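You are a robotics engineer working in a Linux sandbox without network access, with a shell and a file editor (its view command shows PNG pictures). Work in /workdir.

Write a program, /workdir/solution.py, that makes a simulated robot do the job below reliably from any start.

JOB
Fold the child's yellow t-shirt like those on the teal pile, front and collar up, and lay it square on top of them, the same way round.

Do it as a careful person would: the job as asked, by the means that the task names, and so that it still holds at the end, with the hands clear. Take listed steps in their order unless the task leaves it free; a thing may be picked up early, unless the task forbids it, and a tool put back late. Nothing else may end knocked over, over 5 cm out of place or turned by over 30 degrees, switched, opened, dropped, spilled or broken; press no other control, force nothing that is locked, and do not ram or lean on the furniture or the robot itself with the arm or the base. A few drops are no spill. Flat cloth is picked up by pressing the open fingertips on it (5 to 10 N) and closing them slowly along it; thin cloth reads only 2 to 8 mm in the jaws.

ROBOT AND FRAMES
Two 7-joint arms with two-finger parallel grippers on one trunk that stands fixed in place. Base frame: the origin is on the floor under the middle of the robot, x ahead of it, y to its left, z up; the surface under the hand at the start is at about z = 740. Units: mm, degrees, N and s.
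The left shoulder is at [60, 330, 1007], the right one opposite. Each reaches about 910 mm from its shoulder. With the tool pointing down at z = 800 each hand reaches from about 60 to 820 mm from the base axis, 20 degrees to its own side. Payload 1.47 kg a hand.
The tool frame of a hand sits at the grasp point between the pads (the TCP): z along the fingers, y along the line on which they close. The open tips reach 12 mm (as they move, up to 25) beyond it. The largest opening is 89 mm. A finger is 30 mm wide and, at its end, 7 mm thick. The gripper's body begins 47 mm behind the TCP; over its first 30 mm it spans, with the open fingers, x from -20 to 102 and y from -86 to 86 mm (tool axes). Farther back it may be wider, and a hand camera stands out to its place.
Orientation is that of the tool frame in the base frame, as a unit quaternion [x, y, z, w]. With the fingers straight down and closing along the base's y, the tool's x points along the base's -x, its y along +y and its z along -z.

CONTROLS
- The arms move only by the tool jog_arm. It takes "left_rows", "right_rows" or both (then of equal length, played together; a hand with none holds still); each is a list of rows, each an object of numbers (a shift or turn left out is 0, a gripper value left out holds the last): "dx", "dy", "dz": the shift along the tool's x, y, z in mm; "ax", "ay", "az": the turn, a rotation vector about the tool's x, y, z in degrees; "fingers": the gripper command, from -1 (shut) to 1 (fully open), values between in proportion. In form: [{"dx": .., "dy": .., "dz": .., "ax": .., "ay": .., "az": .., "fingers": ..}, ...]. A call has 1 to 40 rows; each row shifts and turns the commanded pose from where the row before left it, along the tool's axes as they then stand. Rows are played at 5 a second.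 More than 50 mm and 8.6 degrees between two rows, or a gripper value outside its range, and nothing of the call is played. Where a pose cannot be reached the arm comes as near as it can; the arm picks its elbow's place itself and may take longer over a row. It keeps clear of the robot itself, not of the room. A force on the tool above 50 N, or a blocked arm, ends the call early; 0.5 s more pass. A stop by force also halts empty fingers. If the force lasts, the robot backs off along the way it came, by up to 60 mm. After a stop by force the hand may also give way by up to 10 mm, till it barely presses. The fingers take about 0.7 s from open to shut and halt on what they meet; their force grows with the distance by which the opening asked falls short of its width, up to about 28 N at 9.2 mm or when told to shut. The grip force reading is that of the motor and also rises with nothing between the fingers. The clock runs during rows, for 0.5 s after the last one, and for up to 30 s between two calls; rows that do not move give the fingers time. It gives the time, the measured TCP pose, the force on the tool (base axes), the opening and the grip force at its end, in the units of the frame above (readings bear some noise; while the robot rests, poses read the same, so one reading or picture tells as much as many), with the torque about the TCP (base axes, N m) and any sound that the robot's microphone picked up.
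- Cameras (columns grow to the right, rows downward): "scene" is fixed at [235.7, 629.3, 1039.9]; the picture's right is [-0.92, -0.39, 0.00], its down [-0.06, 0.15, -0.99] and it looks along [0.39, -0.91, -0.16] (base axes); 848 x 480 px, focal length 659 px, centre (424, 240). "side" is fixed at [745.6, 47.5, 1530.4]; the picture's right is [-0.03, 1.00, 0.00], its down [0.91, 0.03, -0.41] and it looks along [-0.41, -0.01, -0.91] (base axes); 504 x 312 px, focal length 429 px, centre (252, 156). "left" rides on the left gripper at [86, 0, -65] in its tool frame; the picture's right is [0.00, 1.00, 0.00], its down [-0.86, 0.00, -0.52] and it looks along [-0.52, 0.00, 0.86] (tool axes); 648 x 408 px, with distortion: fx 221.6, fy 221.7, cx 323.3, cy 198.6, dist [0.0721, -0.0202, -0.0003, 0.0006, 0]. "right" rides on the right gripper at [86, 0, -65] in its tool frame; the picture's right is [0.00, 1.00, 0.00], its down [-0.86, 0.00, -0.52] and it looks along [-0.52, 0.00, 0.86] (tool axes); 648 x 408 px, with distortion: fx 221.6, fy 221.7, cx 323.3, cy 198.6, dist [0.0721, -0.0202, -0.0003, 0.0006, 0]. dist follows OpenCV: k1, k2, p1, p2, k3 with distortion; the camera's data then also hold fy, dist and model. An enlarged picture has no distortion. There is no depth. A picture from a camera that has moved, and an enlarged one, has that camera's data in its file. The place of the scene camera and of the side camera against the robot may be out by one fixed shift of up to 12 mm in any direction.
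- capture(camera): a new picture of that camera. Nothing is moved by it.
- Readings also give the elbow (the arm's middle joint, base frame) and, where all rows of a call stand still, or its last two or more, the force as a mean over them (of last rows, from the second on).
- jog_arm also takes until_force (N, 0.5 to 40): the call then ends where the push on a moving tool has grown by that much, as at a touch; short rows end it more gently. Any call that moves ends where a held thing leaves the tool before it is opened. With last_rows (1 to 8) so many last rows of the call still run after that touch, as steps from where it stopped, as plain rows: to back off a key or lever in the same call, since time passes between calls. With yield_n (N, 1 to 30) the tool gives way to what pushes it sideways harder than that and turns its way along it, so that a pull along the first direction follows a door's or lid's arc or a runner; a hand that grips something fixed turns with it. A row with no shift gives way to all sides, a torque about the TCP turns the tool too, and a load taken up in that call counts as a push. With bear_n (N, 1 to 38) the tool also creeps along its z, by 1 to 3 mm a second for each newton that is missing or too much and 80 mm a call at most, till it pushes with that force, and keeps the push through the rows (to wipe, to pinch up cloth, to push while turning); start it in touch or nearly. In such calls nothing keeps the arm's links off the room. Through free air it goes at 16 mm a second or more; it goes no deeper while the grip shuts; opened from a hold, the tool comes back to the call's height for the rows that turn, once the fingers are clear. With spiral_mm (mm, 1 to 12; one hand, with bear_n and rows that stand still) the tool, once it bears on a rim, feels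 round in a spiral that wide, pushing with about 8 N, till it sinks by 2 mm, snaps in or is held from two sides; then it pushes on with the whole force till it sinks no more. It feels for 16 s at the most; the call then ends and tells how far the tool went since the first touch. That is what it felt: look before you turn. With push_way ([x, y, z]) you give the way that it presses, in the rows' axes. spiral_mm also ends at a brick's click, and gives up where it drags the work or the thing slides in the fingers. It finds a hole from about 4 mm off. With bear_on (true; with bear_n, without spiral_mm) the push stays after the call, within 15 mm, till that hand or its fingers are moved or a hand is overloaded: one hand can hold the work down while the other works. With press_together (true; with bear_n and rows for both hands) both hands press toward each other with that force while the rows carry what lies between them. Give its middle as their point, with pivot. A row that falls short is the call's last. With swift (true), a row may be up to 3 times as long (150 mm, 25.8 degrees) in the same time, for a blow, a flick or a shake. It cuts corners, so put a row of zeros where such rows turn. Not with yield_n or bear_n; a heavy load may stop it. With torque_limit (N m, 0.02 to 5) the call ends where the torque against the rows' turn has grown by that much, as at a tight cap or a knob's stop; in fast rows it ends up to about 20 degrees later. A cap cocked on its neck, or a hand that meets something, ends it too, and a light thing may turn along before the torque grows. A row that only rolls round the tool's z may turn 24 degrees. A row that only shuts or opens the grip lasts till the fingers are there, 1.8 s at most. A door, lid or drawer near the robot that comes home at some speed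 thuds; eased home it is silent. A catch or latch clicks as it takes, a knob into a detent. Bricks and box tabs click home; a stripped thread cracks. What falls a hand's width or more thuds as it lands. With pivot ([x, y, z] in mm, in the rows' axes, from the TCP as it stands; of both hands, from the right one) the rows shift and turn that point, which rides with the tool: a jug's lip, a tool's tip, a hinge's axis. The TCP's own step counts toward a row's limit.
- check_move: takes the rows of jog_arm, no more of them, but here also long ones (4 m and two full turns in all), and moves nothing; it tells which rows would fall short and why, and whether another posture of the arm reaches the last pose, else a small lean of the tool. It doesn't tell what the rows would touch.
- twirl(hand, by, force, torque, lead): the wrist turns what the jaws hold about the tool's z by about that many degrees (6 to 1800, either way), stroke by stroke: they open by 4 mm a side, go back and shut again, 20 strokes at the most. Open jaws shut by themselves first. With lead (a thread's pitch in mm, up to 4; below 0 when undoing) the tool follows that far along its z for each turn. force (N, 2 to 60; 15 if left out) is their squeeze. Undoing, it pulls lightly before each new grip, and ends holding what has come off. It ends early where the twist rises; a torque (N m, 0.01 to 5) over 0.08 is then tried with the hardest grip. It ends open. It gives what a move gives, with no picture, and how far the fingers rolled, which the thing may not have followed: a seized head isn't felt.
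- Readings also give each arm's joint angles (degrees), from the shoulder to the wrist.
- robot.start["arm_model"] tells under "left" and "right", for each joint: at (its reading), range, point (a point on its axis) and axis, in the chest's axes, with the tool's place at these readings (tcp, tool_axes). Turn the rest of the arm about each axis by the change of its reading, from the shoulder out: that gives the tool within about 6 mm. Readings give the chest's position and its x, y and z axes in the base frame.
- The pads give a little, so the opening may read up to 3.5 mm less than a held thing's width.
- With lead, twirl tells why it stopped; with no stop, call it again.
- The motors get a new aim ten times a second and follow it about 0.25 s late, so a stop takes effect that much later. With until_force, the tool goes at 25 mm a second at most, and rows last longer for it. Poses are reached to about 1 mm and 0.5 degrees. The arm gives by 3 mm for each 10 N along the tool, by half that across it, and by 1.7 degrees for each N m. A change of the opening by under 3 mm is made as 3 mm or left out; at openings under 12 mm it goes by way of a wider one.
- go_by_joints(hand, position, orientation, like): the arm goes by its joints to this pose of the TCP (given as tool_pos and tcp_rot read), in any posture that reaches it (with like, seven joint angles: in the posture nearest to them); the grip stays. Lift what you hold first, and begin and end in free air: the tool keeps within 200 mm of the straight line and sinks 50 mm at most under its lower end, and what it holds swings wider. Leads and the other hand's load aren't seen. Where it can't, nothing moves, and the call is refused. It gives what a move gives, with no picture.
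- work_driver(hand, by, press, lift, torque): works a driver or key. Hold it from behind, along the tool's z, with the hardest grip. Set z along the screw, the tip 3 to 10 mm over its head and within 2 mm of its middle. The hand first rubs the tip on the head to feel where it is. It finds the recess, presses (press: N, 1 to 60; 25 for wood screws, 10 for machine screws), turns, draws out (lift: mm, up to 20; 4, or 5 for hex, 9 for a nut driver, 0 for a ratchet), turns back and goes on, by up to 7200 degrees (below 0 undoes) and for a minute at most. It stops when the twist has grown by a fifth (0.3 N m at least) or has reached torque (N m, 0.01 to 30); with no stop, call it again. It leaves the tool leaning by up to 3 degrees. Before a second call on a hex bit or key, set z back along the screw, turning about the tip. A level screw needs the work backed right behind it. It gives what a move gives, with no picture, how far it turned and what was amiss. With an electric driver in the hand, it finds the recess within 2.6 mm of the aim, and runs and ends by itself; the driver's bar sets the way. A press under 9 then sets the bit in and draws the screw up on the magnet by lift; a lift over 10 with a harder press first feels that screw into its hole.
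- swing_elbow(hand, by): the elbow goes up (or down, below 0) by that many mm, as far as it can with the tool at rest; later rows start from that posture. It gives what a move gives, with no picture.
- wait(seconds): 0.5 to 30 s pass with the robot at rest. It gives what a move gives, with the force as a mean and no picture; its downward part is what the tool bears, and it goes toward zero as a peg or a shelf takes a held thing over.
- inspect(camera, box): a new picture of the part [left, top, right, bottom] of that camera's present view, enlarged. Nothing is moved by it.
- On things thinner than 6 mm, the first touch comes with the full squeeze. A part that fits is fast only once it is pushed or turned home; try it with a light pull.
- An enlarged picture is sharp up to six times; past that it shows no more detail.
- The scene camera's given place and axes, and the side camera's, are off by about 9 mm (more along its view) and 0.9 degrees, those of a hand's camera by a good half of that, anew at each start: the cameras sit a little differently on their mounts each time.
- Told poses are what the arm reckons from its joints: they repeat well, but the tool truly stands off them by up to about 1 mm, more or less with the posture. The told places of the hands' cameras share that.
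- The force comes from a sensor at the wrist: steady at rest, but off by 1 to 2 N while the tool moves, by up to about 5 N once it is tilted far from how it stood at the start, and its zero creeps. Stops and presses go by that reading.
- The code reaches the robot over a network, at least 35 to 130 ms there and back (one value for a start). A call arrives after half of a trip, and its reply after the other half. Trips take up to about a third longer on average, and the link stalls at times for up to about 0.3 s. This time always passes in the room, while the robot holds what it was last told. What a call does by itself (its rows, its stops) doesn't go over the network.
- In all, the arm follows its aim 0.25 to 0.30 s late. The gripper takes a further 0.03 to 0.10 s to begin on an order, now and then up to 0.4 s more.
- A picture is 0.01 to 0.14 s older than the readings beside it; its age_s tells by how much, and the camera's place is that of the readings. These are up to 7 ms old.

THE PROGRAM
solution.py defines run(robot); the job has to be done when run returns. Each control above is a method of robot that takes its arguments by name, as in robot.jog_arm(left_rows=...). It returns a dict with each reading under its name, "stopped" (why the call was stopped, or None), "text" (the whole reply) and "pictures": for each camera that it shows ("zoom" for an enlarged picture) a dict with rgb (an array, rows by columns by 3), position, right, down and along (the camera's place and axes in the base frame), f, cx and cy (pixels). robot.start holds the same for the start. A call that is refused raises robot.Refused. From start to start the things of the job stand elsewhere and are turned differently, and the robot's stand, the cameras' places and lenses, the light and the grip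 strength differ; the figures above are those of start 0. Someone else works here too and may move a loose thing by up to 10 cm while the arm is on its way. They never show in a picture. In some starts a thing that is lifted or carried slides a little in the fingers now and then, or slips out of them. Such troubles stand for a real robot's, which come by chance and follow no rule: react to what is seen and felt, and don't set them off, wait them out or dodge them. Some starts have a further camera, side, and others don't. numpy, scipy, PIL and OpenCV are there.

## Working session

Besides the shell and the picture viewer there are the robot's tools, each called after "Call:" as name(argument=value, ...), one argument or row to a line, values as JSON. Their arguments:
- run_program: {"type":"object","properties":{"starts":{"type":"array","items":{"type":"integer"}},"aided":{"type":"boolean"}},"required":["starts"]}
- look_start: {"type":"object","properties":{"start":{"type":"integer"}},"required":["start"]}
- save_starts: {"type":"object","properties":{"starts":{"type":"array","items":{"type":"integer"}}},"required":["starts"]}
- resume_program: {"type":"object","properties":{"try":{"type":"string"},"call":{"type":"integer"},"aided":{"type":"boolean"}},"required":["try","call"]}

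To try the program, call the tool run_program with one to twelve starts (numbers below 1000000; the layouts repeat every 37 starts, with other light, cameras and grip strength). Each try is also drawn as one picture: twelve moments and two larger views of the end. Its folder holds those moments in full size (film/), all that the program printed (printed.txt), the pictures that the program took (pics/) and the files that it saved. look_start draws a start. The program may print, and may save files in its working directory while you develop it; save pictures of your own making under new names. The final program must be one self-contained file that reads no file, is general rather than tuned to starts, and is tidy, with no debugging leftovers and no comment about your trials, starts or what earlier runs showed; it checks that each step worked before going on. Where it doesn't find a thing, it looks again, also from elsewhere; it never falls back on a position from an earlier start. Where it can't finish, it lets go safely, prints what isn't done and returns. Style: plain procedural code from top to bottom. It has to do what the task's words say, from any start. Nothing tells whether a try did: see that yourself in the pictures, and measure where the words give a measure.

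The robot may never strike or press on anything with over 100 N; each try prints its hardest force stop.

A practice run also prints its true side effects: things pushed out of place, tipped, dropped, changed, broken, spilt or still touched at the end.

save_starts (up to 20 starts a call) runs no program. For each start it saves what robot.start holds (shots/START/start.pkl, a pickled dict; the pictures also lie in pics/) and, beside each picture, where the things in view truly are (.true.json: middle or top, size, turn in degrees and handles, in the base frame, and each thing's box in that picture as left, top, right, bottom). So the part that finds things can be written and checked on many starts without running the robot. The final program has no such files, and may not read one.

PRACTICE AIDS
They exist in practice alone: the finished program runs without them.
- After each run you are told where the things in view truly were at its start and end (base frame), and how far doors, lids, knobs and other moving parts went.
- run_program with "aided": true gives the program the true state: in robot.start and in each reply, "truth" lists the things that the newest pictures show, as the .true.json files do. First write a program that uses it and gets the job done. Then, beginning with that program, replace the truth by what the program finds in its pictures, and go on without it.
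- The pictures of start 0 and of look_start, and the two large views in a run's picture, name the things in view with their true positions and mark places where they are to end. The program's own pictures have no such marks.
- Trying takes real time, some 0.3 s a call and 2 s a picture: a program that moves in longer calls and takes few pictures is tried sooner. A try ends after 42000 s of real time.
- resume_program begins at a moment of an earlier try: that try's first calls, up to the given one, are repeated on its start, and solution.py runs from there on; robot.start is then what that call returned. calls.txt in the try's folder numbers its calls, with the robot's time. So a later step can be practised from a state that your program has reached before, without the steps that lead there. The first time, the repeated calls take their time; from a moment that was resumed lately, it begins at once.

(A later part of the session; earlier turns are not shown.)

View /workdir/view/a.png

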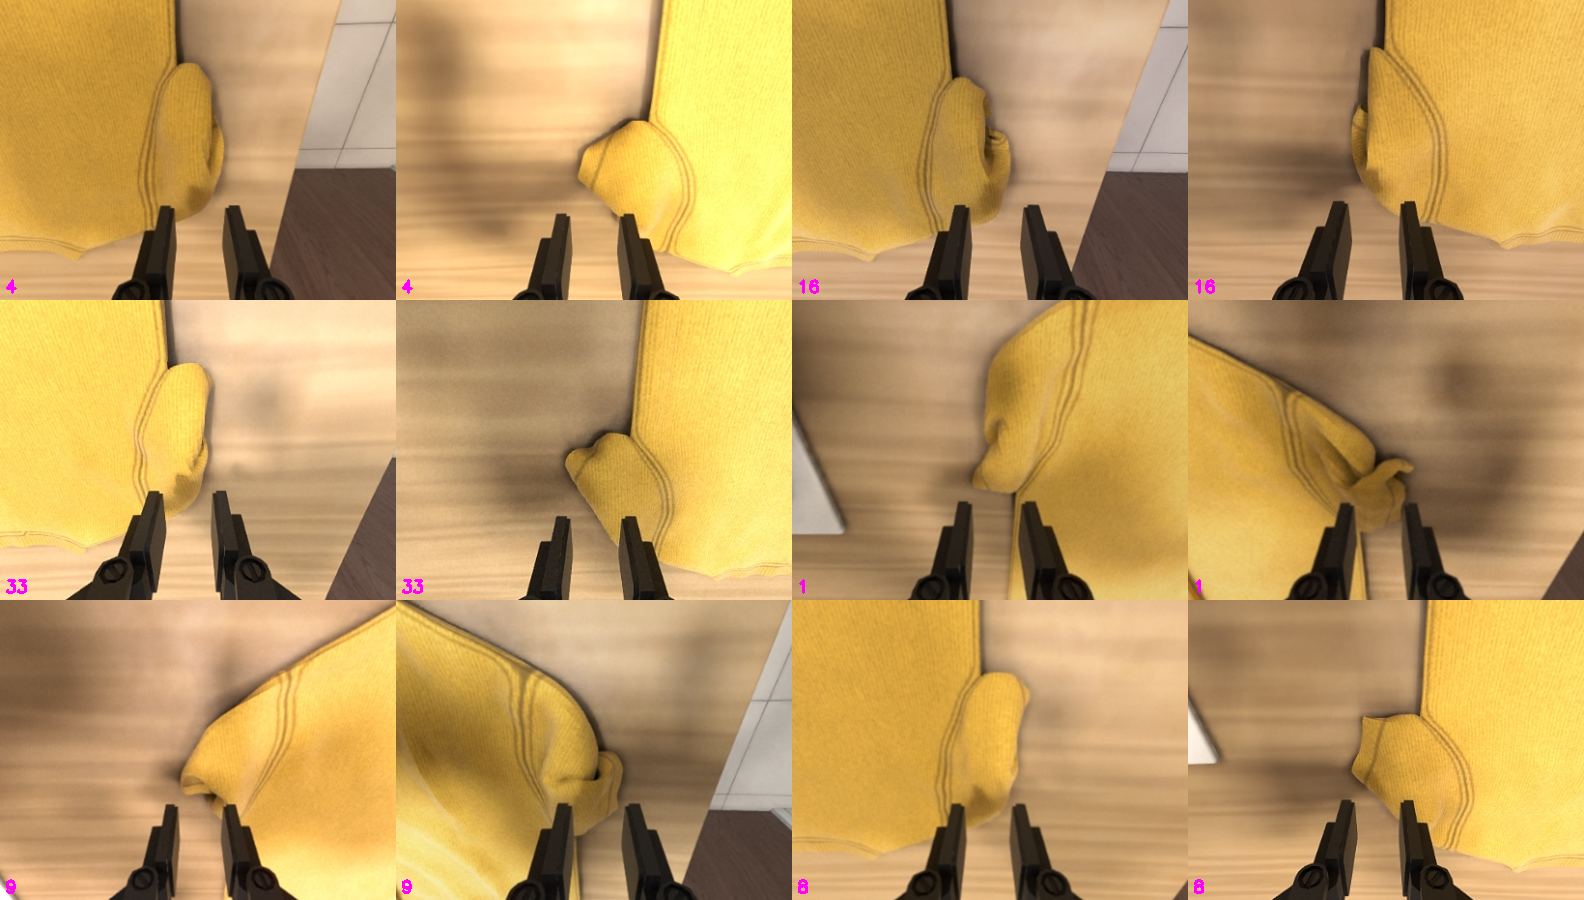

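```bash
cd /workdir && wc -l src/*.py dev/*.py && cat src/a_core.py
```

```text
  295 src/a_core.py
  180 src/b_see.py
  199 src/c_hands.py
  136 src/d_fold.py
    9 dev/build.py
   21 dev/cal1.py
   75 dev/cal2.py
   18 dev/e1.py
   33 dev/e2.py
   27 dev/e3.py
   50 dev/e4.py
   33 dev/e5.py
   14 dev/ed.py
   29 dev/kin.py
   12 dev/kin2.py
  113 dev/lib0.py
   22 dev/looks.py
   11 dev/seg1.py
   10 dev/survey.py
   16 dev/survey2.py
   15 dev/t1.py
   19 dev/t2.py
   19 dev/t3.py
   18 dev/t4.py
   11 dev/t5.py
   23 dev/tl.py
   16 dev/tr.py
   40 dev/util.py
    5 dev/v1.py
   51 dev/wrap.py
 1520 total
"""Spread a crumpled t-shirt, fold it like those on the pile and lay it on top of them.

Lengths are in mm and angles in degrees. Points on the table are (x, y) in the base frame and
heights are counted from the table top. A hand's place is that of its fingertips.
"""
import cv2
import numpy as np
from scipy import ndimage
from scipy.optimize import least_squares
from scipy.spatial.transform import Rotation

HANDS = ("left", "right")
SIDE = {"left": 1, "right": -1}
SHOULDER = {"left": np.array([60.0, 330.0]), "right": np.array([60.0, -330.0])}
OPEN = 89.0                  # widest opening
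TIP = 24.3                   # fingertips beyond the TCP at small openings
LENS = np.array([86.0, 0.0, -65.0])   # a hand camera's nominal place in the tool frame
CELL = 2.0                   # mesh of the top views
MAP_X, MAP_Y = np.arange(100, 1000, CELL), np.arange(-860, 620, CELL)

S = {}                       # the robot, its last readings and what has been measured


class Setback(Exception):
    """A step did not work; the shirt has to be looked at afresh."""


# ---------------------------------------------------------------- geometry

def unit(v):
    return np.asarray(v, float) / np.linalg.norm(v)


def left_of(v):
    return np.array([-v[1], v[0]])


def bearing(v):
    return np.degrees(np.arctan2(v[1], v[0]))


def heading(angle):
    return np.array([np.cos(np.radians(angle)), np.sin(np.radians(angle))])


def fit_line(t, value):
    """Slope, offset and typical misfit of a straight line, unmoved by a few strays."""
    keep = np.ones(len(t), bool)
    for _ in range(3):
        slope, offset = np.polyfit(t[keep], value[keep], 1)
        misfit = np.abs(value - slope * t - offset)
        keep = misfit <= max(2.0, np.percentile(misfit, 75))
    return slope, offset, np.percentile(misfit, 85)


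# ---------------------------------------------------------------- arms

def call(name, **arguments):
    reply = getattr(S["robot"], name)(**arguments)
    S["read"].update(reply)
    return reply


def reading(hand, name):
    return np.array(S["read"][f"{hand}_{name}"], float)


def attitude(yaw, lean):
    """Fingers down, closing along y turned by yaw, then tilted so that they point toward lean."""
    tilt = Rotation.from_rotvec([lean[1], -lean[0], 0], degrees=True)
    return tilt * Rotation.from_euler("z", yaw, degrees=True) * Rotation.from_quat([0, 1, 0, 0])


def tool_pose(hand, pose):
    turn = attitude(pose["yaw"], pose["lean"])
    tip = np.array([*pose["at"], S["table"][hand] + pose["up"]])
    return tip - turn.apply([0, 0, TIP]), turn


def adopt_reading(hand):
    """Take the measured pose as the commanded one."""
    pose, turn = S["pose"][hand], Rotation.from_quat(reading(hand, "tcp_rot"))
    along = turn.apply([0, 0, 1])
    tip = reading(hand, "tool_pos") + TIP * along
    lean = along[:2] / np.sinc(np.arccos(-along[2].clip(-1, 1)) / np.pi) * 180 / np.pi
    twist = (attitude(pose["yaw"], lean).inv() * turn).as_rotvec(degrees=True)[2]
    S["pose"][hand] = dict(pose, at=tip[:2], up=tip[2] - S["table"][hand], lean=lean, yaw=pose["yaw"] - twist)


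def blend(a, b, share):
    return {key: a[key] + (np.asarray(b[key], float) - a[key]) * share for key in a}


def move(ways, step=45.0, rows=1, **options):
    """Lead the hands together through their waypoints; tells whether they got to the end.

    A waypoint gives any of at, up, yaw, lean and gap; what it leaves out stays. Each leg takes
    at least `rows` rows (or the waypoint's own "rows") of at most `step` mm.
    """
    poses = {hand: [S["pose"][hand]] for hand in ways}
    for leg in zip(*ways.values()):
        count, ends = rows, {}
        for hand, waypoint in zip(ways, leg):
            start = poses[hand][-1]
            ends[hand] = {key: np.asarray(waypoint.get(key, start[key]), float) for key in start}
            shift = np.linalg.norm(tool_pose(hand, ends[hand])[0] - tool_pose(hand, start)[0])
            turn = np.hypot(ends[hand]["yaw"] - start["yaw"], np.linalg.norm(ends[hand]["lean"] - start["lean"]))
            turn /= 20.0 if shift < 1e-6 and not np.any(start["lean"]) else 8.0
            count = max(count, waypoint.get("rows", 1), int(np.ceil(max(shift / step, turn))))
        for hand in ways:
            start = poses[hand][-1]
            poses[hand] += [blend(start, ends[hand], (i + 1) / count) for i in range(count)]
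    total = len(next(iter(poses.values()))) - 1
    for first in range(0, total, 40):
        last, played = min(first + 40, total), {}
        for hand in ways:
            played[f"{hand}_rows"] = []
            for a, b in zip(poses[hand][first:last], poses[hand][first + 1:last + 1]):
                (p, turn_p), (q, turn_q) = tool_pose(hand, a), tool_pose(hand, b)
                values = [*turn_p.inv().apply(q - p), *(turn_p.inv() * turn_q).as_rotvec(degrees=True),
                          np.clip(2 * b["gap"] / OPEN - 1, -1, 1)]
                played[f"{hand}_rows"].append(dict(zip(("dx", "dy", "dz", "ax", "ay", "az", "fingers"), map(float, values))))
        stopped = call("jog_arm", **played, **options)["stopped"]
        arrived = not stopped
        for hand in ways:
            S["pose"][hand] = poses[hand][last]
            place, turn = tool_pose(hand, S["pose"][hand])
            astray = np.linalg.norm(reading(hand, "tool_pos") - place)
            askew = np.degrees((turn.inv() * Rotation.from_quat(reading(hand, "tcp_rot"))).magnitude())
            if askew > 4 or astray > 15 and "bear_n" not in options:
                arrived = False
            if not arrived or "bear_n" in options or reading(hand, "wrist_force")[2] < 2:
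                adopt_reading(hand)
        if not arrived:
            return False
    return True


def yaw_for(hand, closing, point, near):
    """The yaw within the wrist's range at this point that closes along `closing`, nearest to `near`."""
    outward = SIDE[hand] * bearing(point - SHOULDER[hand])
    choices = bearing(closing) - 90 + 180 * np.arange(-3, 4)
    choices = [yaw for yaw in choices if 8 < SIDE[hand] * yaw - outward < 350]
    return min(choices, key=lambda yaw: abs(yaw - near))


def within_reach(hand, at, up, lean=(0.0, 0.0), toward=None):
    """A waypoint with the least further lean (outward, unless told) that lets the arm reach it."""
    outward = at - SHOULDER[hand]
    toward = unit(outward) if toward is None else toward * np.sign(toward @ outward)
    for angle in range(60):
        tilt = lean + angle * toward
        wrist = np.array([*outward, S["table"][hand] + up - 1007]) - attitude(0, tilt).apply([0, 0, 271])
        if np.linalg.norm(wrist) < 701:
            break
    return {"at": at, "up": up, "lean": tilt}


def reset_posture(hand, pose):
    """Go to a pose in free air with the elbow straight up."""
    place, turn = tool_pose(hand, pose)
    inward = -SIDE[hand] * bearing(pose["at"] - SHOULDER[hand])
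    like = [inward, 0, 0, 100, 0, 80, inward + SIDE[hand] * pose["yaw"] - 180]
    try:
        call("go_by_joints", hand=hand, position=place.tolist(), orientation=turn.as_quat().tolist(),
             like=[float(angle) for angle in like])
    except S["robot"].Refused:
        return False
    S["pose"][hand]["yaw"] = pose["yaw"]
    adopt_reading(hand)
    return True


# ---------------------------------------------------------------- cameras

def shoot(hand):
    """A picture from a hand's camera, with its pose corrected by the measured mount."""
    camera = dict(call("capture", camera=hand)["pictures"][hand])
    tool = Rotation.from_quat(reading(hand, "tcp_rot"))
    shift, roll = S["mount"][hand]
    camera["position"] = camera["position"] + tool.apply(shift)
    for axis in ("right", "down", "along"):
        camera[axis] = Rotation.from_rotvec(tool.apply(roll)).apply(camera[axis])
    camera.update(hand=hand, tool=tool, tcp=reading(hand, "tool_pos"), gap=float(reading(hand, "gripper_width")))
    return camera


def project(camera, points):
    offset = np.asarray(points, float) - camera["position"]
    depth = np.maximum(offset @ camera["along"], 1e-3)
    x, y = offset @ camera["right"] / depth, offset @ camera["down"] / depth
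    k1, k2, p1, p2, k3 = camera["dist"]
    r2 = np.minimum(x * x + y * y, 3.2)
    scale = 1 + k1 * r2 + k2 * r2 ** 2 + k3 * r2 ** 3
    x, y = (x * scale + 2 * p1 * x * y + p2 * (r2 + 2 * x * x), y * scale + p1 * (r2 + 2 * y * y) + 2 * p2 * x * y)
    return np.stack([camera["cx"] - 0.5 + camera["f"] * x, camera["cy"] - 0.5 + camera["fy"] * y], -1)


def project_from_tool(camera, points):
    return project(camera, camera["tcp"] + camera["tool"].apply(np.array(points, float)))


def measure_mount(hand):
    """Find how the camera sits on the hand from where the open fingertips show against the table."""
    S["mount"][hand] = (np.zeros(3), np.zeros(3))
    camera = shoot(hand)
    corners = [[15, side * (camera["gap"] / 2 + 4.2), 9.9] for side in (-1, 1)]
    seen = []
    for pixel in project_from_tool(camera, corners):
        left, top = pixel.astype(int) - [34, 28]
        window = cv2.resize(camera["rgb"][top:top + 68, left:left + 68].max(2).astype(np.float32), None, fx=4, fy=4)
        dark, bright = np.percentile(window, [3, 60])
        finger = largest_blob(opened(window < dark + 0.35 * (bright - dark), 14))
        row = np.argmax(finger.sum(1) >= 24)
        if row == 0 or row > 240 or finger[row + 4].sum() > 90:
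            return False
        column = np.nonzero(finger[row + 2:row + 6])[1].mean()
        seen.append([left + (column + 0.5) / 4 - 0.5, top + (row + 0.5) / 4 - 0.5])
    sight = unit([15, 0, 9.9] - LENS)

    def misfit(error):
        moved = LENS + Rotation.from_rotvec(-error[3] * sight).apply(corners - LENS - error[:3])
        return (project_from_tool(camera, moved) - seen).ravel()

    error = least_squares(misfit, np.zeros(4)).x
    if np.linalg.norm(error[:3]) > 22 or abs(error[3]) > 0.035:
        return False
    S["mount"][hand] = (error[:3], error[3] * sight)
    return True


def clear_view(camera):
    """The pixels that the hand's own fingers do not hide."""
    clear = np.ones(camera["rgb"].shape[:2], np.uint8)
    half = camera["gap"] / 2
    tip = TIP if half < 25 else TIP - (half - 25) * 0.6
    for side in (-1, 1):
        box = [[x, side * (half + y), z] for x in (-17, 17)
               for y, z in ((-2, tip + 2), (10, tip + 2), (-2, tip - 45), (24, tip - 45), (-12, -50), (45, -50))]
        cv2.fillConvexPoly(clear, cv2.convexHull(project_from_tool(camera, box).astype(np.int32)), 0)
    clear[int(0.83 * len(clear)):] = 0
    return cv2.erode(clear, np.ones((5, 5), np.uint8))


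def sample(camera, points, up):
    """The colours that a camera sees at these places and heights, and which of them it sees."""
    height = np.broadcast_to(S["table"][camera["hand"]] + up, points.shape[:-1])
    pixel = project(camera, np.dstack([points, height])).astype(np.float32)
    colour = cv2.remap(cv2.GaussianBlur(camera["rgb"].astype(np.float32), (0, 0), 0.7), pixel, None, cv2.INTER_LINEAR)
    return colour + 2, cv2.remap(clear_view(camera), pixel, None, cv2.INTER_NEAREST) > 0


def map_points():
    return np.stack(np.meshgrid(MAP_X, MAP_Y, indexing="ij"), -1)


def patch(origin, axis, along, across):
    """A mesh of points: rows along the axis, columns across it to its left."""
    return origin + along[:, None, None] * axis + across[None, :, None] * left_of(axis)


def cut(field, points):
    """A top view's values at these points."""
    cell = ((points - [MAP_X[0], MAP_Y[0]]) / CELL)[..., ::-1].astype(np.float32)
    return cv2.remap(field.astype(np.float32), cell, None, cv2.INTER_LINEAR)


def largest_blob(mask):
    labels, count = ndimage.label(mask)
    return labels == 1 + np.argmax(np.bincount(labels.ravel())[1:]) if count else mask


def disc(radius):
    size = 2 * int(round(radius / CELL)) + 1
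    return cv2.getStructuringElement(cv2.MORPH_ELLIPSE, (size, size))


def opened(mask, radius):
    return cv2.morphologyEx(mask.astype(np.uint8), cv2.MORPH_OPEN, disc(radius)) > 0


def closed(mask, radius):
    return cv2.morphologyEx(mask.astype(np.uint8), cv2.MORPH_CLOSE, disc(radius)) > 0


def outline(mask):
    contour = max(cv2.findContours(mask.astype(np.uint8), cv2.RETR_EXTERNAL, cv2.CHAIN_APPROX_NONE)[0], key=len)
    return contour[:, 0, ::-1] * CELL + [MAP_X[0], MAP_Y[0]]


def spans(mask, scale):
    """For each row of a mask its first and last place on that scale; NaN for an empty row."""
    some = np.where(mask.any(1), 1.0, np.nan)
    return some * scale[mask.argmax(1)], some * scale[::-1][mask[:, ::-1].argmax(1)]
```

```bash
cd /workdir && cat src/b_see.py
```

```text
# ---------------------------------------------------------------- what is on the table

def yellowness(colour):
    return (colour[..., 1] - colour[..., 2]) / colour[..., 1]


def learn_colours(hand, colour, seen):
    """How yellow the wood and the shirt look to this camera."""
    yellow = yellowness(colour)
    ahead = (np.abs(MAP_X - 550)[:, None] < 280) & (np.abs(MAP_Y)[None, :] < 300)
    warm = seen & ahead & (colour[..., 0] > 70) & (colour[..., 1] < 250) & (yellow > 0.1)
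    if warm.sum() < 200:
        warm = seen & ahead
    wood = np.percentile(yellow[warm], 30)
    wood = np.median(yellow[warm & (yellow < wood + 0.12)])
    shirt = yellow[seen & (colour[..., 0] > 70) & (yellow > wood + 0.17)]
    if wood < 0.48 or hand not in S["colours"]:
        S["colours"][hand] = (wood, np.median(shirt) if len(shirt) > 500 else wood + 0.32)


def shirt_score(hand, colour):
    """Above zero on the shirt. Where green is overexposed, everything looks paler."""
    wood, shirt = S["colours"][hand]
    burnt = np.clip((colour[..., 1] - 247) / 8, 0, 1)
    limit = wood + (shirt - wood) * (0.55 - 0.33 * burnt)
    return np.where(colour[..., 0] > 45, yellowness(colour) - limit, -0.05)


def survey(cameras, up=4.0):
    """One top view from several pictures: the shirt's outline and the bare table."""
    points = map_points()
    score, wood = np.full(points.shape[:2], np.inf), np.zeros(points.shape[:2], bool)
    for camera in cameras:
        colour, seen = sample(camera, points, up)
        learn_colours(camera["hand"], colour, seen)
        own = shirt_score(camera["hand"], colour)
        score = np.where(seen, np.minimum(score, own), score)
        level, yellow = S["colours"][camera["hand"]][0], yellowness(colour)
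        bright = np.median(colour[..., 0][seen & (np.abs(yellow - level) < 0.05)])
        wood |= seen & (yellow > 0.66 * level) & (own < 0) & (colour[..., 0] > 0.55 * bright)
    unseen = np.isinf(score)
    cloth = largest_blob(closed(opened((score > 0) & ~unseen, 3), 4))
    if cloth.sum() * CELL ** 2 < 6000:
        return None
    cloth = ndimage.binary_fill_holes(closed(cloth, 8))
    return {"cloth": cloth, "outline": outline(cloth), "wood": opened(wood & ~cloth, 4), "cameras": cameras,
            "cut off": (ndimage.binary_dilation(cloth, disc(4)) & unseen).sum() > 12}


def table_edges(view):
    """The table's near edge (x) and its left edge (y)."""
    top = largest_blob(closed(view["wood"] | view["cloth"], 12))
    middle = view["outline"].mean(0)
    near = spans(top.T[np.abs(MAP_Y - middle[1]) < 250], MAP_X)[0]
    near = np.nanpercentile(near, 35)
    return near, np.nanmedian(spans(top[(MAP_X > near + 30) & (MAP_X < near + 350)], MAP_Y)[1])


def teal_blob(camera, up):
    colour, seen = sample(camera, map_points(), up)
    teal = np.where(seen & (colour[..., 2] > 30), (colour[..., 2] - colour[..., 0]) / colour[..., 2], 0)
    strongest = cv2.blur(teal, (30, 30))
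    level = strongest.max()
    labels, _ = ndimage.label(opened(teal > 0.55 * level, 4))
    label = labels.ravel()[strongest.argmax()]
    if level < 0.12 or label == 0:
        return None
    return ndimage.binary_fill_holes(labels == label)


def box_of(mask):
    """Middle, long axis, length and width of a roughly oblong patch, by its two long sides."""
    middle, size, angle = cv2.minAreaRect(outline(mask).astype(np.float32))
    middle, axis = np.array(middle), heading(angle if size[0] >= size[1] else angle + 90)
    scale = np.arange(-300.0, 301)
    for _ in range(2):
        shape = cut(mask, patch(middle, axis, scale, scale)) > 0.5
        right, left = spans(shape, scale)
        body = (np.abs(scale) < 0.33 * max(size)) & ~np.isnan(right)
        slope, offset, _ = fit_line(scale[body], (right + left)[body] / 2)
        width = np.median((left - right)[body])
        back, front = spans(shape.T[np.abs(scale - offset) < 0.4 * width], scale)
        back, front = np.nanpercentile(back, 10), np.nanpercentile(front, 90)
        middle = middle + axis * (back + front) / 2 + left_of(axis) * offset
        axis = unit(axis + slope * left_of(axis))
    return {"middle": middle, "axis": axis, "length": front - back, "width": width}


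def neck_dip(mask, box, axis):
    """How far the middle of that end lies back from the collar's two points."""
    along, across = np.arange(0.0, 200), np.arange(-70.0, 71)
    end = spans(cut(mask, patch(box["middle"], axis, along, across)).T > 0.5, along)[1]
    return (np.nanmax(end[across < -30]) + np.nanmax(end[across > 30])) / 2 - np.nanmean(end[np.abs(across) < 20])


def find_hem(view):
    """A straight end of the shirt's width with square corners: its middle, the way up the shirt, its corners."""
    points = view["outline"]
    hull = cv2.approxPolyDP(cv2.convexHull(points.astype(np.float32)), 12, True)[:, 0]
    depth, across = np.arange(-40.0, 140), np.arange(-300.0, 301)
    found = []
    for a, b in zip(hull, np.roll(hull, -1, 0)):
        if np.linalg.norm(b - a) < 150:
            continue
        middle, axis = (a + b) / 2, left_of(unit(b - a))
        if axis @ (points.mean(0) - middle) < 0:
            axis = -axis
        for _ in range(2):
            shape = cut(view["cloth"], patch(middle, axis, depth, across)) > 0.5
            right, left = spans(shape, across)
            body = (depth > 30) & (depth < 115) & ~np.isnan(right)
            if body.sum() < 60 or np.median((left - right)[body]) < 200:
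                break
            sides = [fit_line(depth[body], edge[body]) for edge in (right, left)]
            end = spans(shape.T, depth)[0]
            between = (across > sides[0][1] + 20) & (across < sides[1][1] - 20) & ~np.isnan(end)
            if between.sum() < 100:
                break
            slope, offset, misfit = fit_line(across[between], end[between])
            corners = [middle + left_of(axis) * side[1] + axis * (offset + slope * side[1]) for side in sides]
            middle, axis = np.mean(corners, 0), -left_of(unit(corners[1] - corners[0]))
        else:
            width = np.linalg.norm(corners[1] - corners[0])
            misfit = max(misfit / 1.5, sides[0][2], sides[1][2])
            if 265 < width < 350 and misfit < 8 and max(abs(side[0]) for side in sides) < 0.3:
                found.append({"middle": middle, "axis": axis, "corners": corners, "width": width, "misfit": misfit,
                              "length": ((points - middle) @ axis).max()})
    return min(found, key=lambda hem: hem["misfit"], default=None)


def profile(mask, origin, axis):
    """For each millimetre up the shirt, where its right and its left edge lie."""
    along, across = np.arange(-120.0, 560), np.arange(-320.0, 321)
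    right, left = spans(cut(mask, patch(origin, axis, along, across)) > 0.5, across)
    some = ~np.isnan(right)
    return along[some], {-1: right[some], 1: left[some]}


def find_neck(mask, origin, axis):
    """The point about which the collar end is most nearly symmetric, and how far from it that is."""
    along, across = np.arange(200.0, 560), np.arange(-120.0, 121)
    end = np.nan_to_num(spans(cut(mask, patch(origin, axis, along, across)).T > 0.5, along)[1], nan=200)
    out = np.arange(1, 76)
    misfits = []
    for middle in range(85, 156):
        uneven = end[middle + out] - end[middle - out]
        misfits.append(np.sqrt(np.mean((uneven - out * (uneven @ out) / (out @ out)) ** 2)))
    middle = 85 + np.argmin(misfits)
    top = (end[middle:middle + 76].max() + end[middle - 75:middle].max()) / 2
    return origin + top * axis + across[middle] * left_of(axis), min(misfits)


def edge_distance(camera, point, outward):
    """How far from this point the cloth ends in that direction, seen from close by; None if it does not."""
    depth = np.arange(-40.0, 85)
    colour, seen = sample(camera, patch(point, outward, depth, np.arange(-10.0, 11)), 3.0)
    visible = seen.sum(1) > 5
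    if visible.mean() < 0.5:
        return None
    line = np.interp(depth, depth[visible], (yellowness(colour) * seen).sum(1)[visible] / seen.sum(1)[visible])
    inside = np.array([line[i - 7:i].mean() for i in range(7, len(line) - 14)])
    outside = np.array([(line[i:i + 7].mean() + line[i + 7:i + 14].max()) / 2 for i in range(7, len(line) - 14)])
    step = np.where(inside > max(inside.max() - 0.18, S["colours"][camera["hand"]][0] + 0.08), inside - outside, 0)
    return depth[7 + step.argmax()] - 0.5 if step.max() > 0.09 else None


def lettering(colour, seen):
    """How strongly a line of print shows across this patch of cloth: as a narrow band that is less yellow."""
    yellow = cv2.blur(np.where(seen, yellowness(colour), 0), (41, 5))
    dip = np.minimum(yellow[:-30], yellow[30:]) - yellow[15:-15]
    return np.where(yellow[15:-15] > 0.15, dip, 0).max()


def shows_front(view, hem):
    """Whether the print lies up."""
    chest = patch(hem["middle"], hem["axis"], np.arange(165.0, 265), np.arange(-60.0, 61))
    strength = [lettering(*sample(camera, chest, 5.0)) for camera in view["cameras"]]
    log("lettering", strength)
    return max(strength) > 0.09
```

```bash
cd /workdir && cat src/c_hands.py
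```

```text
# ---------------------------------------------------------------- looking round

def lookout(hand):
    return {"at": np.array([S["near"] + 175, S["line"] + SIDE[hand] * 170]), "up": 390.0,
            "yaw": 0.0, "lean": np.zeros(2), "gap": OPEN}


def withdraw(hands=HANDS):
    """Raise the empty hands to where their cameras overlook the work."""
    ways = {}
    for hand in hands:
        pose, goal = S["pose"][hand], lookout(hand)
        ways[hand] = [within_reach(hand, pose["at"], max(pose["up"], 110), pose["lean"]),
                      dict(goal, yaw=pose["yaw"] - np.clip(pose["yaw"], -40, 40)), goal]
    if not move(ways):
        for hand in hands:
            reset_posture(hand, lookout(hand))


def look():
    """Survey the table; if the shirt is not wholly in view, from further places as well."""
    withdraw()
    cameras = [shoot(hand) for hand in HANDS]
    view = survey(cameras)
    for shift in ([-90, 130], [110, 0]):
        if view is not None and not view["cut off"]:
            break
        move({hand: [{"at": lookout(hand)["at"] + np.array(shift) * [1, SIDE[hand]], "yaw": SIDE[hand] * 15}]
              for hand in HANDS})
        cameras += [shoot(hand) for hand in HANDS]
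        view = survey(cameras)
        withdraw()
    if view is None:
        raise Setback("the shirt is not in view")
    return view


def gauge(hand, view):
    """On a bare spot of the table, measure the hand's camera mount and the table's height."""
    room = ndimage.distance_transform_edt(view["wood"]) * CELL
    wanted = np.array([S["near"] + 120, view["outline"][:, 1].mean() + SIDE[hand] * 210])
    merit = np.minimum(room, 100) - 0.15 * np.linalg.norm(map_points() - wanted, axis=-1)
    spot = map_points()[np.unravel_index(merit.argmax(), merit.shape)]
    move({hand: [{"at": spot, "up": 170, "yaw": SIDE[hand] * 10}, {"up": 110}]})
    colour, seen = sample(shoot(hand), patch(spot, heading(10), np.arange(-25.0, 26), np.arange(-60.0, 61)), 0.0)
    mounted = touched = False
    if (shirt_score(hand, colour)[seen] < 0).mean() > 0.9:
        move({hand: [{"up": 18}]})
        mounted = measure_mount(hand)
        move({hand: [{"up": 14, "gap": 30, "rows": 3}]})
        touched = not move({hand: [{"up": -15}]}, step=3, until_force=4)
    if touched:
        S["table"][hand] += S["pose"][hand]["up"] + 0.3 * reading(hand, "wrist_force")[2]
        adopt_reading(hand)
    log("gauge", hand, mounted, touched, S["mount"][hand], S["table"][hand])
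    withdraw([hand])
    return mounted and touched


def prepare(robot):
    """Bring the arms into a known posture, find the table's free part and gauge both hands."""
    S.update(robot=robot, read=dict(robot.start), table={}, mount={}, pose={}, colours={}, near=240.0, line=0.0)
    for hand in HANDS:
        S["table"][hand], S["mount"][hand], S["pose"][hand] = 740.0, (np.zeros(3), np.zeros(3)), lookout(hand)
        adopt_reading(hand)
    for hand in HANDS:
        reset_posture(hand, lookout(hand))
    view = look()
    S["near"], left_edge = table_edges(view)
    S["line"] = min(0.0, left_edge - 250)
    pile = teal_blob(shoot("right"), 40.0)
    if pile is not None:
        S["pile"] = box_of(pile)
        S["line"] = max(S["line"], S["pile"]["middle"][1] + 400)
    for hand in HANDS:
        if not gauge(hand, view) and not gauge(hand, look()):
            print(f"The {hand} hand could not be gauged; going on with its nominal figures.")


# ---------------------------------------------------------------- handling cloth

def pinch(grips, gap, inset=3.0, height=10.0, gather=True):
    """Pinch up the cloth's edge.

    A grip gives a point on the edge, the way inward, the wished yaw and perhaps a lean and a
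    further edge to keep a distance from. Each place is checked from close by before it is taken.
    With `gather` the inner finger stands still, so that the cloth is not drawn outward.
    """
    ways, places, hover = {}, {}, height + 55
    for hand, grip in grips.items():
        place = places[hand] = grip["edge"] + (gap / 2 + inset) * grip["inward"]
        yaw, lean = yaw_for(hand, grip["inward"], place, grip["yaw"]), grip.get("lean", np.zeros(2))
        crosses = len(grips) > 1 and SIDE[hand] * place[1] < -60
        before = (np.array([place[0], 0.0]), hover + 10) if crosses else (place, 150)
        ways[hand] = [{"yaw": yaw - np.clip(yaw - S["pose"][hand]["yaw"], -40, 40), "lean": np.zeros(2)},
                      dict(within_reach(hand, *before, lean), yaw=yaw, gap=gap), within_reach(hand, place, hover, lean)]
    if not move(ways):
        raise Setback("the edge is out of reach")
    for hand, grip in grips.items():
        camera = shoot(hand)
        for outward, wanted in [(-grip["inward"], gap / 2 + inset)] + grip.get("beside", []):
            distance = edge_distance(camera, places[hand], outward)
            log("snap", hand, distance, wanted)
            if distance is None or abs(distance - wanted) > 25:
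                raise Setback("the edge is not where it was seen")
            places[hand] = places[hand] + (distance - wanted) * outward
        lean = grip.get("lean", np.zeros(2))
        dip = (gap / 2 + 7) * np.sin(np.radians(abs(lean @ grip["inward"])))
        low = within_reach(hand, places[hand], height + dip, lean, left_of(grip["inward"]))
        ways[hand] = [dict(low, up=low["up"] + 10), low]
    if not move(ways):
        raise Setback("something is in the way of the fingers")
    for hand, grip in grips.items():
        shut = {"at": places[hand] + gather * gap / 2 * grip["inward"], "gap": 0, "rows": 6}
        slope = np.tan(np.radians(grip.get("lean", np.zeros(2)) @ grip["inward"]))
        shut["up"] = S["pose"][hand]["up"] - gap / 2 * np.sin(np.arctan(slope))
        ways[hand] = [{"rows": 5 + int(height / 4)}, shut, {"rows": 2}]
    move(ways, bear_n=PRESS, **({"push_way": attitude(S["pose"]["right"]["yaw"], S["pose"]["right"]["lean"]).inv().apply([0, 0, -1]).tolist()} if len(grips) == 1 and SCOOP else {}))
    if min(reading(hand, "gripper_width") for hand in grips) < 1.0:
        raise Setback("the fingers closed on nothing")


def carry(ways, **options):
    """Move with cloth in the hands, which has to stay there."""
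    arrived = move(ways, **options)
    stopped = S["read"]["stopped"] or ""
    if "held thing" in stopped or min(reading(hand, "gripper_width") for hand in ways) < 0.1:
        raise Setback("the cloth slipped from the fingers")
    if not arrived and not (stopped and "until_force" in options):
        raise Setback("the way is blocked")
    return arrived


def let_go(onward, gap=34.0):
    """Open the fingers, drawing them a little onward, and lift them off the cloth."""
    ways = {}
    for hand, way in onward.items():
        pose = S["pose"][hand]
        ways[hand] = [{"at": pose["at"] + 8 * way, "gap": gap, "rows": 3}, {"at": pose["at"] + 12 * way, "rows": 2},
                      within_reach(hand, pose["at"] + 16 * way, pose["up"] + 40, pose["lean"])]
    move(ways, step=20)


def hang_up(height):
    """Lift what both hands hold till it hangs free, and square to the robot."""
    across = S["pose"]["left"]["at"] - S["pose"]["right"]["at"]
    half, turn = np.linalg.norm(across) / 2, 90 - bearing(across)
    carry({hand: [within_reach(hand, S["pose"][hand]["at"], 40, S["pose"][hand]["lean"]),
                  dict(within_reach(hand, np.array([S["near"] + 170, S["line"] + SIDE[hand] * half]), height),
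                       yaw=S["pose"][hand]["yaw"] + turn)] for hand in HANDS})
    return half


def drape(start, end, half, length):
    """Lower the hanging shirt onto the table while drawing its held edge from start to end (x)."""
    path = ((0, length + 50), (0.04, length), (0.52, 0.5 * length), (0.93, 30), (1, 7))
    carry({hand: [within_reach(hand, np.array([start + share * (end - start), S["line"] + SIDE[hand] * half]), up,
                               toward=heading(0)) for share, up in path] for hand in HANDS}, step=40)


# ---------------------------------------------------------------- spreading the shirt

def shake_out(view):
    """Take the two points that lie farthest apart, stretch the shirt between them and lay it out."""
    points = outline(largest_blob(opened(view["cloth"], 12)))
    apart = np.linalg.norm(points[:, None] - points, axis=-1)
    ends = sorted(points[list(np.unravel_index(apart.argmax(), apart.shape))], key=lambda point: -point[1])
    inward = unit(ends[1] - ends[0])
    pinch({hand: {"edge": end, "inward": SIDE[hand] * inward, "yaw": SIDE[hand] * 90}
           for hand, end in zip(HANDS, ends)}, SLEEVE_GAP, inset=SLEEVE_INSET, height=16, gather=False)
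    hang_up(460)
    carry({hand: [{"at": np.array([S["pose"][hand]["at"][0], S["line"] + SIDE[hand] * 270])}] for hand in HANDS},
          step=10, until_force=2.5)
    half = (S["pose"]["left"]["at"][1] - S["pose"]["right"]["at"][1]) / 2 - 5
    [shoot(hand) for hand in HANDS]
    if TOWARD:
        drape(S["near"] + 470, S["near"] + 80, half, 360)
    else:
        drape(S["near"] + 50, S["near"] + 450, half, 360)
    let_go({hand: SIDE[hand] * heading(90) for hand in HANDS})


def lay_face_down(hem, front_up):
    """Hang the shirt up by the corners of its hem and lay it on its front."""
    corners = sorted(hem["corners"], key=lambda corner: -corner[1])
    across = unit(corners[0] - corners[1])
    pinch({hand: {"edge": corner - 20 * SIDE[hand] * across, "inward": hem["axis"], "yaw": SIDE[hand] * 270,
                  "beside": [(SIDE[hand] * across, 20)]} for hand, corner in zip(HANDS, corners)}, HEM_GAP)
    half = hang_up(465)
    if front_up == (hem["axis"][0] > 0):
        end = min(S["near"] + 480, 725)
        start = end - 470
    else:
        end = S["near"] + 80
        start = end + 450
    drape(start, end, half, 405)
    let_go({hand: heading(0) * np.sign(end - start) for hand in HANDS})
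```

```bash
cd /workdir && cat src/d_fold.py && cat dev/wrap.py dev/v1.py dev/build.py
```

```text
# ---------------------------------------------------------------- folding

def turn_over(hands, point, inward, leans=None):
    """Carry what the hands hold over the line through that point and lay it down beyond."""
    ways = {}
    for hand in hands:
        start = S["pose"][hand]["at"]
        radius = (point - start) @ inward
        lean = (leans or {}).get(hand, np.zeros(2))
        ways[hand] = [within_reach(hand, start + radius * (1 - np.cos(angle)) * inward,
                                   ARC * radius * np.sin(angle) + LAND * min(1, angle), lean, left_of(inward))
                      for angle in np.radians([30, 60, 90, 120, 150, 180])]
    carry(ways, step=25)
    let_go({hand: inward for hand in hands})


def fold_side(view, origin, axis, side, distance):
    """Fold one side with its sleeve inward, about the line at that distance from the axis."""
    outward = side * left_of(axis)
    along, edges = profile(opened(view["cloth"], 14), origin, axis)
    reach = side * edges[side]
    sleeve = np.argmax(np.where(along > along[-1] - 190, reach + 0.1 * along, -np.inf))
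    hem = np.searchsorted(along, along[0] + 30)
    near, far = sorted((origin + along[i] * axis + reach[i] * outward for i in (hem, sleeve)), key=lambda point: point[0])
    own, other = HANDS if outward[1] > 0 else HANDS[::-1]
    pinch({own: {"edge": far, "inward": -outward, "yaw": 0}, other: {"edge": near, "inward": -outward, "yaw": 0}}, SIDE_GAP)
    turn_over(HANDS, origin + distance * outward, -outward)


def fold_sides(view, hem):
    """Fold both sides onto the back; gives the way from hem to collar."""
    origin = hem["middle"]
    neck, misfit = find_neck(view["cloth"], origin, hem["axis"])
    axis = unit(neck - origin)
    log("neck", neck, misfit, axis)
    fold_side(view, origin, axis, 1, WIDTH / 2)
    view = look()
    along, edges = profile(view["cloth"], origin, axis)
    body = (along > along[0] + 30) & (along < along[-1] - 70)
    slope, offset, misfit = fit_line(along[body], edges[1][body])
    neck, _ = find_neck(view["cloth"], origin, axis)
    origin, axis = origin + offset * left_of(axis), unit(axis + slope * left_of(axis))
    half = (origin - neck) @ left_of(axis)
    log("first fold", slope, offset, misfit, half)
    width = np.clip(2 * half, WIDTH - 6, WIDTH + 6)
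    fold_side(view, origin - width / 2 * left_of(axis), axis, -1, width / 2)
    return axis


def fold_in_half(axis):
    """Lay the hem end of the strip over its collar end."""
    strip = box_of(look()["cloth"])
    log("strip", strip)
    axis = strip["axis"] * np.sign(strip["axis"] @ axis)
    across = left_of(axis) * np.sign(axis[0])
    hem = strip["middle"] - axis * strip["length"] / 2
    leans = {hand: -SIDE[hand] * APART * across for hand in HANDS}
    pinch({hand: {"edge": hem + SIDE[hand] * (strip["width"] / 2 - 28) * across, "inward": axis, "yaw": SIDE[hand] * 270,
                  "lean": leans[hand]} for hand in HANDS}, HALF_GAP, height=16)
    turn_over(HANDS, hem + (strip["length"] - LENGTH) * axis, axis, leans)
    return axis


# ---------------------------------------------------------------- the pile

def view_of_pile():
    """A picture of the pile from straight above."""
    middle = S["pile"]["middle"]
    move({"right": [{"at": middle - [30, 0], "up": 330, "yaw": -90, "lean": np.zeros(2), "gap": OPEN}]})
    return shoot("right")


def measure_pile():
    """Find the top shirt of the pile, and which end its collar is at."""
    camera = view_of_pile()
    mask = teal_blob(camera, PILE_TOP - 6)
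    pile = box_of(mask)
    dips = [neck_dip(mask, pile, way * pile["axis"]) for way in (1, -1)]
    if dips[1] > dips[0]:
        pile["axis"] = -pile["axis"]
    log("pile", pile, dips)
    S["pile"] = pile


def lay_on_pile(axis):
    """Take the folded shirt by its fold and lay it on the pile, turning it onto its back."""
    measure_pile()
    packet = box_of(look()["cloth"])
    log("packet", packet)
    if abs(packet["axis"] @ axis) < 0.7:
        packet.update(axis=left_of(packet["axis"]), length=packet["width"], width=packet["length"])
    axis = packet["axis"] * np.sign(packet["axis"] @ axis)
    pile = S["pile"]
    turn = (bearing(pile["axis"]) - bearing(-axis) + 90) % 360 - 90
    pinch({"right": {"edge": packet["middle"] - axis * packet["length"] / 2, "inward": axis, "yaw": -90 - turn,
                     "lean": SCOOP * axis}}, PACKET_GAP, inset=PACKET_INSET, height=28)
    pose = S["pose"]["right"]
    free = FREE
    dev_pictures()
    carry({"right": [within_reach("right", pose["at"] + free * share * axis, pose["up"] + free * rise, pose["lean"] * (1 - rise))
                     for share, rise in ((0.06, 0.34), (0.25, 0.7), (0.5, 1))]
           + [within_reach("right", pose["at"] + free * 0.5 * axis, PILE_TOP + free + 50)]}, step=30)
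    dev_pictures()
    collar = pile["middle"] + pile["axis"] * 112
    carry({"right": [dict(within_reach("right", collar + 10 * pile["axis"], PILE_TOP + free + 50), yaw=pose["yaw"] + turn)]}, step=35)
    dev_pictures()
    carry({"right": [within_reach("right", collar + (10 - (free + 10) * share) * pile["axis"], PILE_TOP + 14 + free * rise)
                     for share, rise in ((0.05, 0.95), (0.35, 0.75), (0.7, 0.42), (0.92, 0.14), (1, 0))]}, step=20)
    dev_pictures()
    let_go({"right": -pile["axis"]}, 40)
    move({"right": [{"up": 200}]})
    view_of_pile()
    dev_pictures()


def run(robot):
    prepare(robot)
    for _ in range(5):
        try:
            view = look()
            hem = find_hem(view)
            front_up = hem is not None and shows_front(view, hem)
            log("view", hem and {k: hem[k] for k in ("middle", "axis", "width", "length", "misfit")}, front_up)
            if hem is None:
                shake_out(view)
            elif front_up or hem["length"] < 385:
                lay_face_down(hem, front_up)
            else:
                lay_on_pile(fold_in_half(fold_sides(view, hem)))
                break
        except Setback as setback:
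            log("SETBACK", setback)
            let_go({hand: np.zeros(2) for hand in HANDS})
    withdraw()


# ---- dev
import time as _time
np.set_printoptions(precision=1, suppress=True, linewidth=250)
PRESS=7; SLEEVE_GAP=30; HEM_GAP=26; SIDE_GAP=26; HALF_GAP=32; ARC=0.7; LAND=10; WIDTH=186; LENGTH=224; APART=10
SLEEVE_INSET=-8; TOWARD=False; FREE=-10; PILE_TOP=50; SCOOP=0; PACKET_GAP=50; PACKET_INSET=0
def _f(x):
    if isinstance(x, dict): return "{" + ", ".join(f"{k}: {_f(v)}" for k, v in x.items()) + "}"
    if isinstance(x, (list, tuple)): return "[" + ", ".join(_f(v) for v in x) + "]"
    if isinstance(x, np.ndarray) and x.ndim: return "[" + " ".join(_f(float(v)) for v in x.ravel()) + "]"
    if isinstance(x, (float, np.floating, np.ndarray)): return f"{float(x):.3f}" if abs(x) < 1.01 else f"{float(x):.1f}"
    return str(x)
def log(*a):
    with open("log.txt", "a") as f: print(*[_f(x) for x in a], file=f)
_call = call
_n = [0]
def call(name, **arguments):
    import inspect as _i
    who = [f.function for f in _i.stack(0)[1:7] if f.function not in ("move", "<listcomp>", "<dictcomp>", "carry")][:2]
    try:
        r = _call(name, **arguments)
    except S["robot"].Refused as e:
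        log("REFUSED", name, e)
        if "push_way" not in arguments: raise
        del arguments["push_way"]; r = _call(name, **arguments)
    _n[0] += 1
    R = S["read"]
    if name in ("capture", "inspect"):
        log(f"#{_n[0]} {name} {arguments['camera']} {who} gap", R.get(arguments['camera'] + "_gripper_width"))
    else:
        log(f"#{_n[0]} t={R['clock']} {name} {who}", *[f"{h[0].upper()} {R[h + '_tool_pos']} w{R[h + '_gripper_width']} F{R[h + '_wrist_force']}" for h in HANDS if h + "_rows" in arguments or arguments.get("hand") == h], r.get("stopped") or "")
        for l in r["text"].split("\n"):
            if "out of reach" in l or "short by" in l or "clear of" in l or "sound" in l: log("   !!", l[:240])
    t = r.get("truth")
    if t and name == "capture" and arguments["camera"] == "right":
        for x in (t["things"] if isinstance(t, dict) else t):
            if "yellow" in x["name"]: log("   TRUE", x["centre"], x.get("own_corners"), x.get("neck"), x.get("lies_open"), x.get("top_z"))
    return r
def dev_pictures():
    for c in ("scene", "left", "right"): call("capture", camera=c)
_cams = []
_run = run
def run(robot):
    _cams.extend(robot.start["pictures"])
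    key = round(robot.start["left_tool_pos"][0] + robot.start["right_tool_pos"][1], 1)
    globals().update(VARIANTS.get(STARTS.get(key), {}))
    log("start", STARTS.get(key), VARIANTS.get(STARTS.get(key)))
    t0 = _time.time()
    _run(robot)
    log("wall", _time.time() - t0)
def _top(g,i): return dict(PACKET_GAP=g,PACKET_INSET=i,LENGTH=224-i-g/2,FREE=211)
def _sc(g,i,l): return dict(PACKET_GAP=g,PACKET_INSET=i,SCOOP=l,FREE=224-g-i)
_T=dict(TOWARD=True); _a=dict(SLEEVE_GAP=30,SLEEVE_INSET=-8); _b=dict(SLEEVE_GAP=40,SLEEVE_INSET=-12); _c=dict(SLEEVE_GAP=30,SLEEVE_INSET=3); _d=dict(SLEEVE_GAP=26,SLEEVE_INSET=-3)
VARIANTS={0:_top(26,10)|_T|_a,1:_top(32,3)|_T|_a,2:_sc(40,-12,15)|_T|_b,9:_sc(50,-20,45)|_T|_b,20:_sc(40,-15,30)|_c,25:_top(26,25)|_d,
4:_top(26,10)|_a,6:_top(26,25)|_a,8:_sc(50,-20,30)|_b,10:_sc(40,-15,0)|_b,16:_sc(50,-20,45)|_c,33:_top(32,3)|_d}
import sys,glob,pickle
src=''.join(open(f).read() for f in sorted(glob.glob('/workdir/src/*.py')))
if len(sys.argv)>1:
    st={}
    for f in glob.glob('/workdir/shots/*/start.pkl'):
        s=pickle.load(open(f,'rb')); st[round(s['left_tool_pos'][0]+s['right_tool_pos'][1],1)]=int(f.split('/')[-2])
    src+=open('/workdir/dev/wrap.py').read()+f'STARTS={st}\nVARIANTS={{}}\n'+open(sys.argv[1]).read()
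open('/workdir/solution.py','w').write(src)
compile(src,'s','exec')
```

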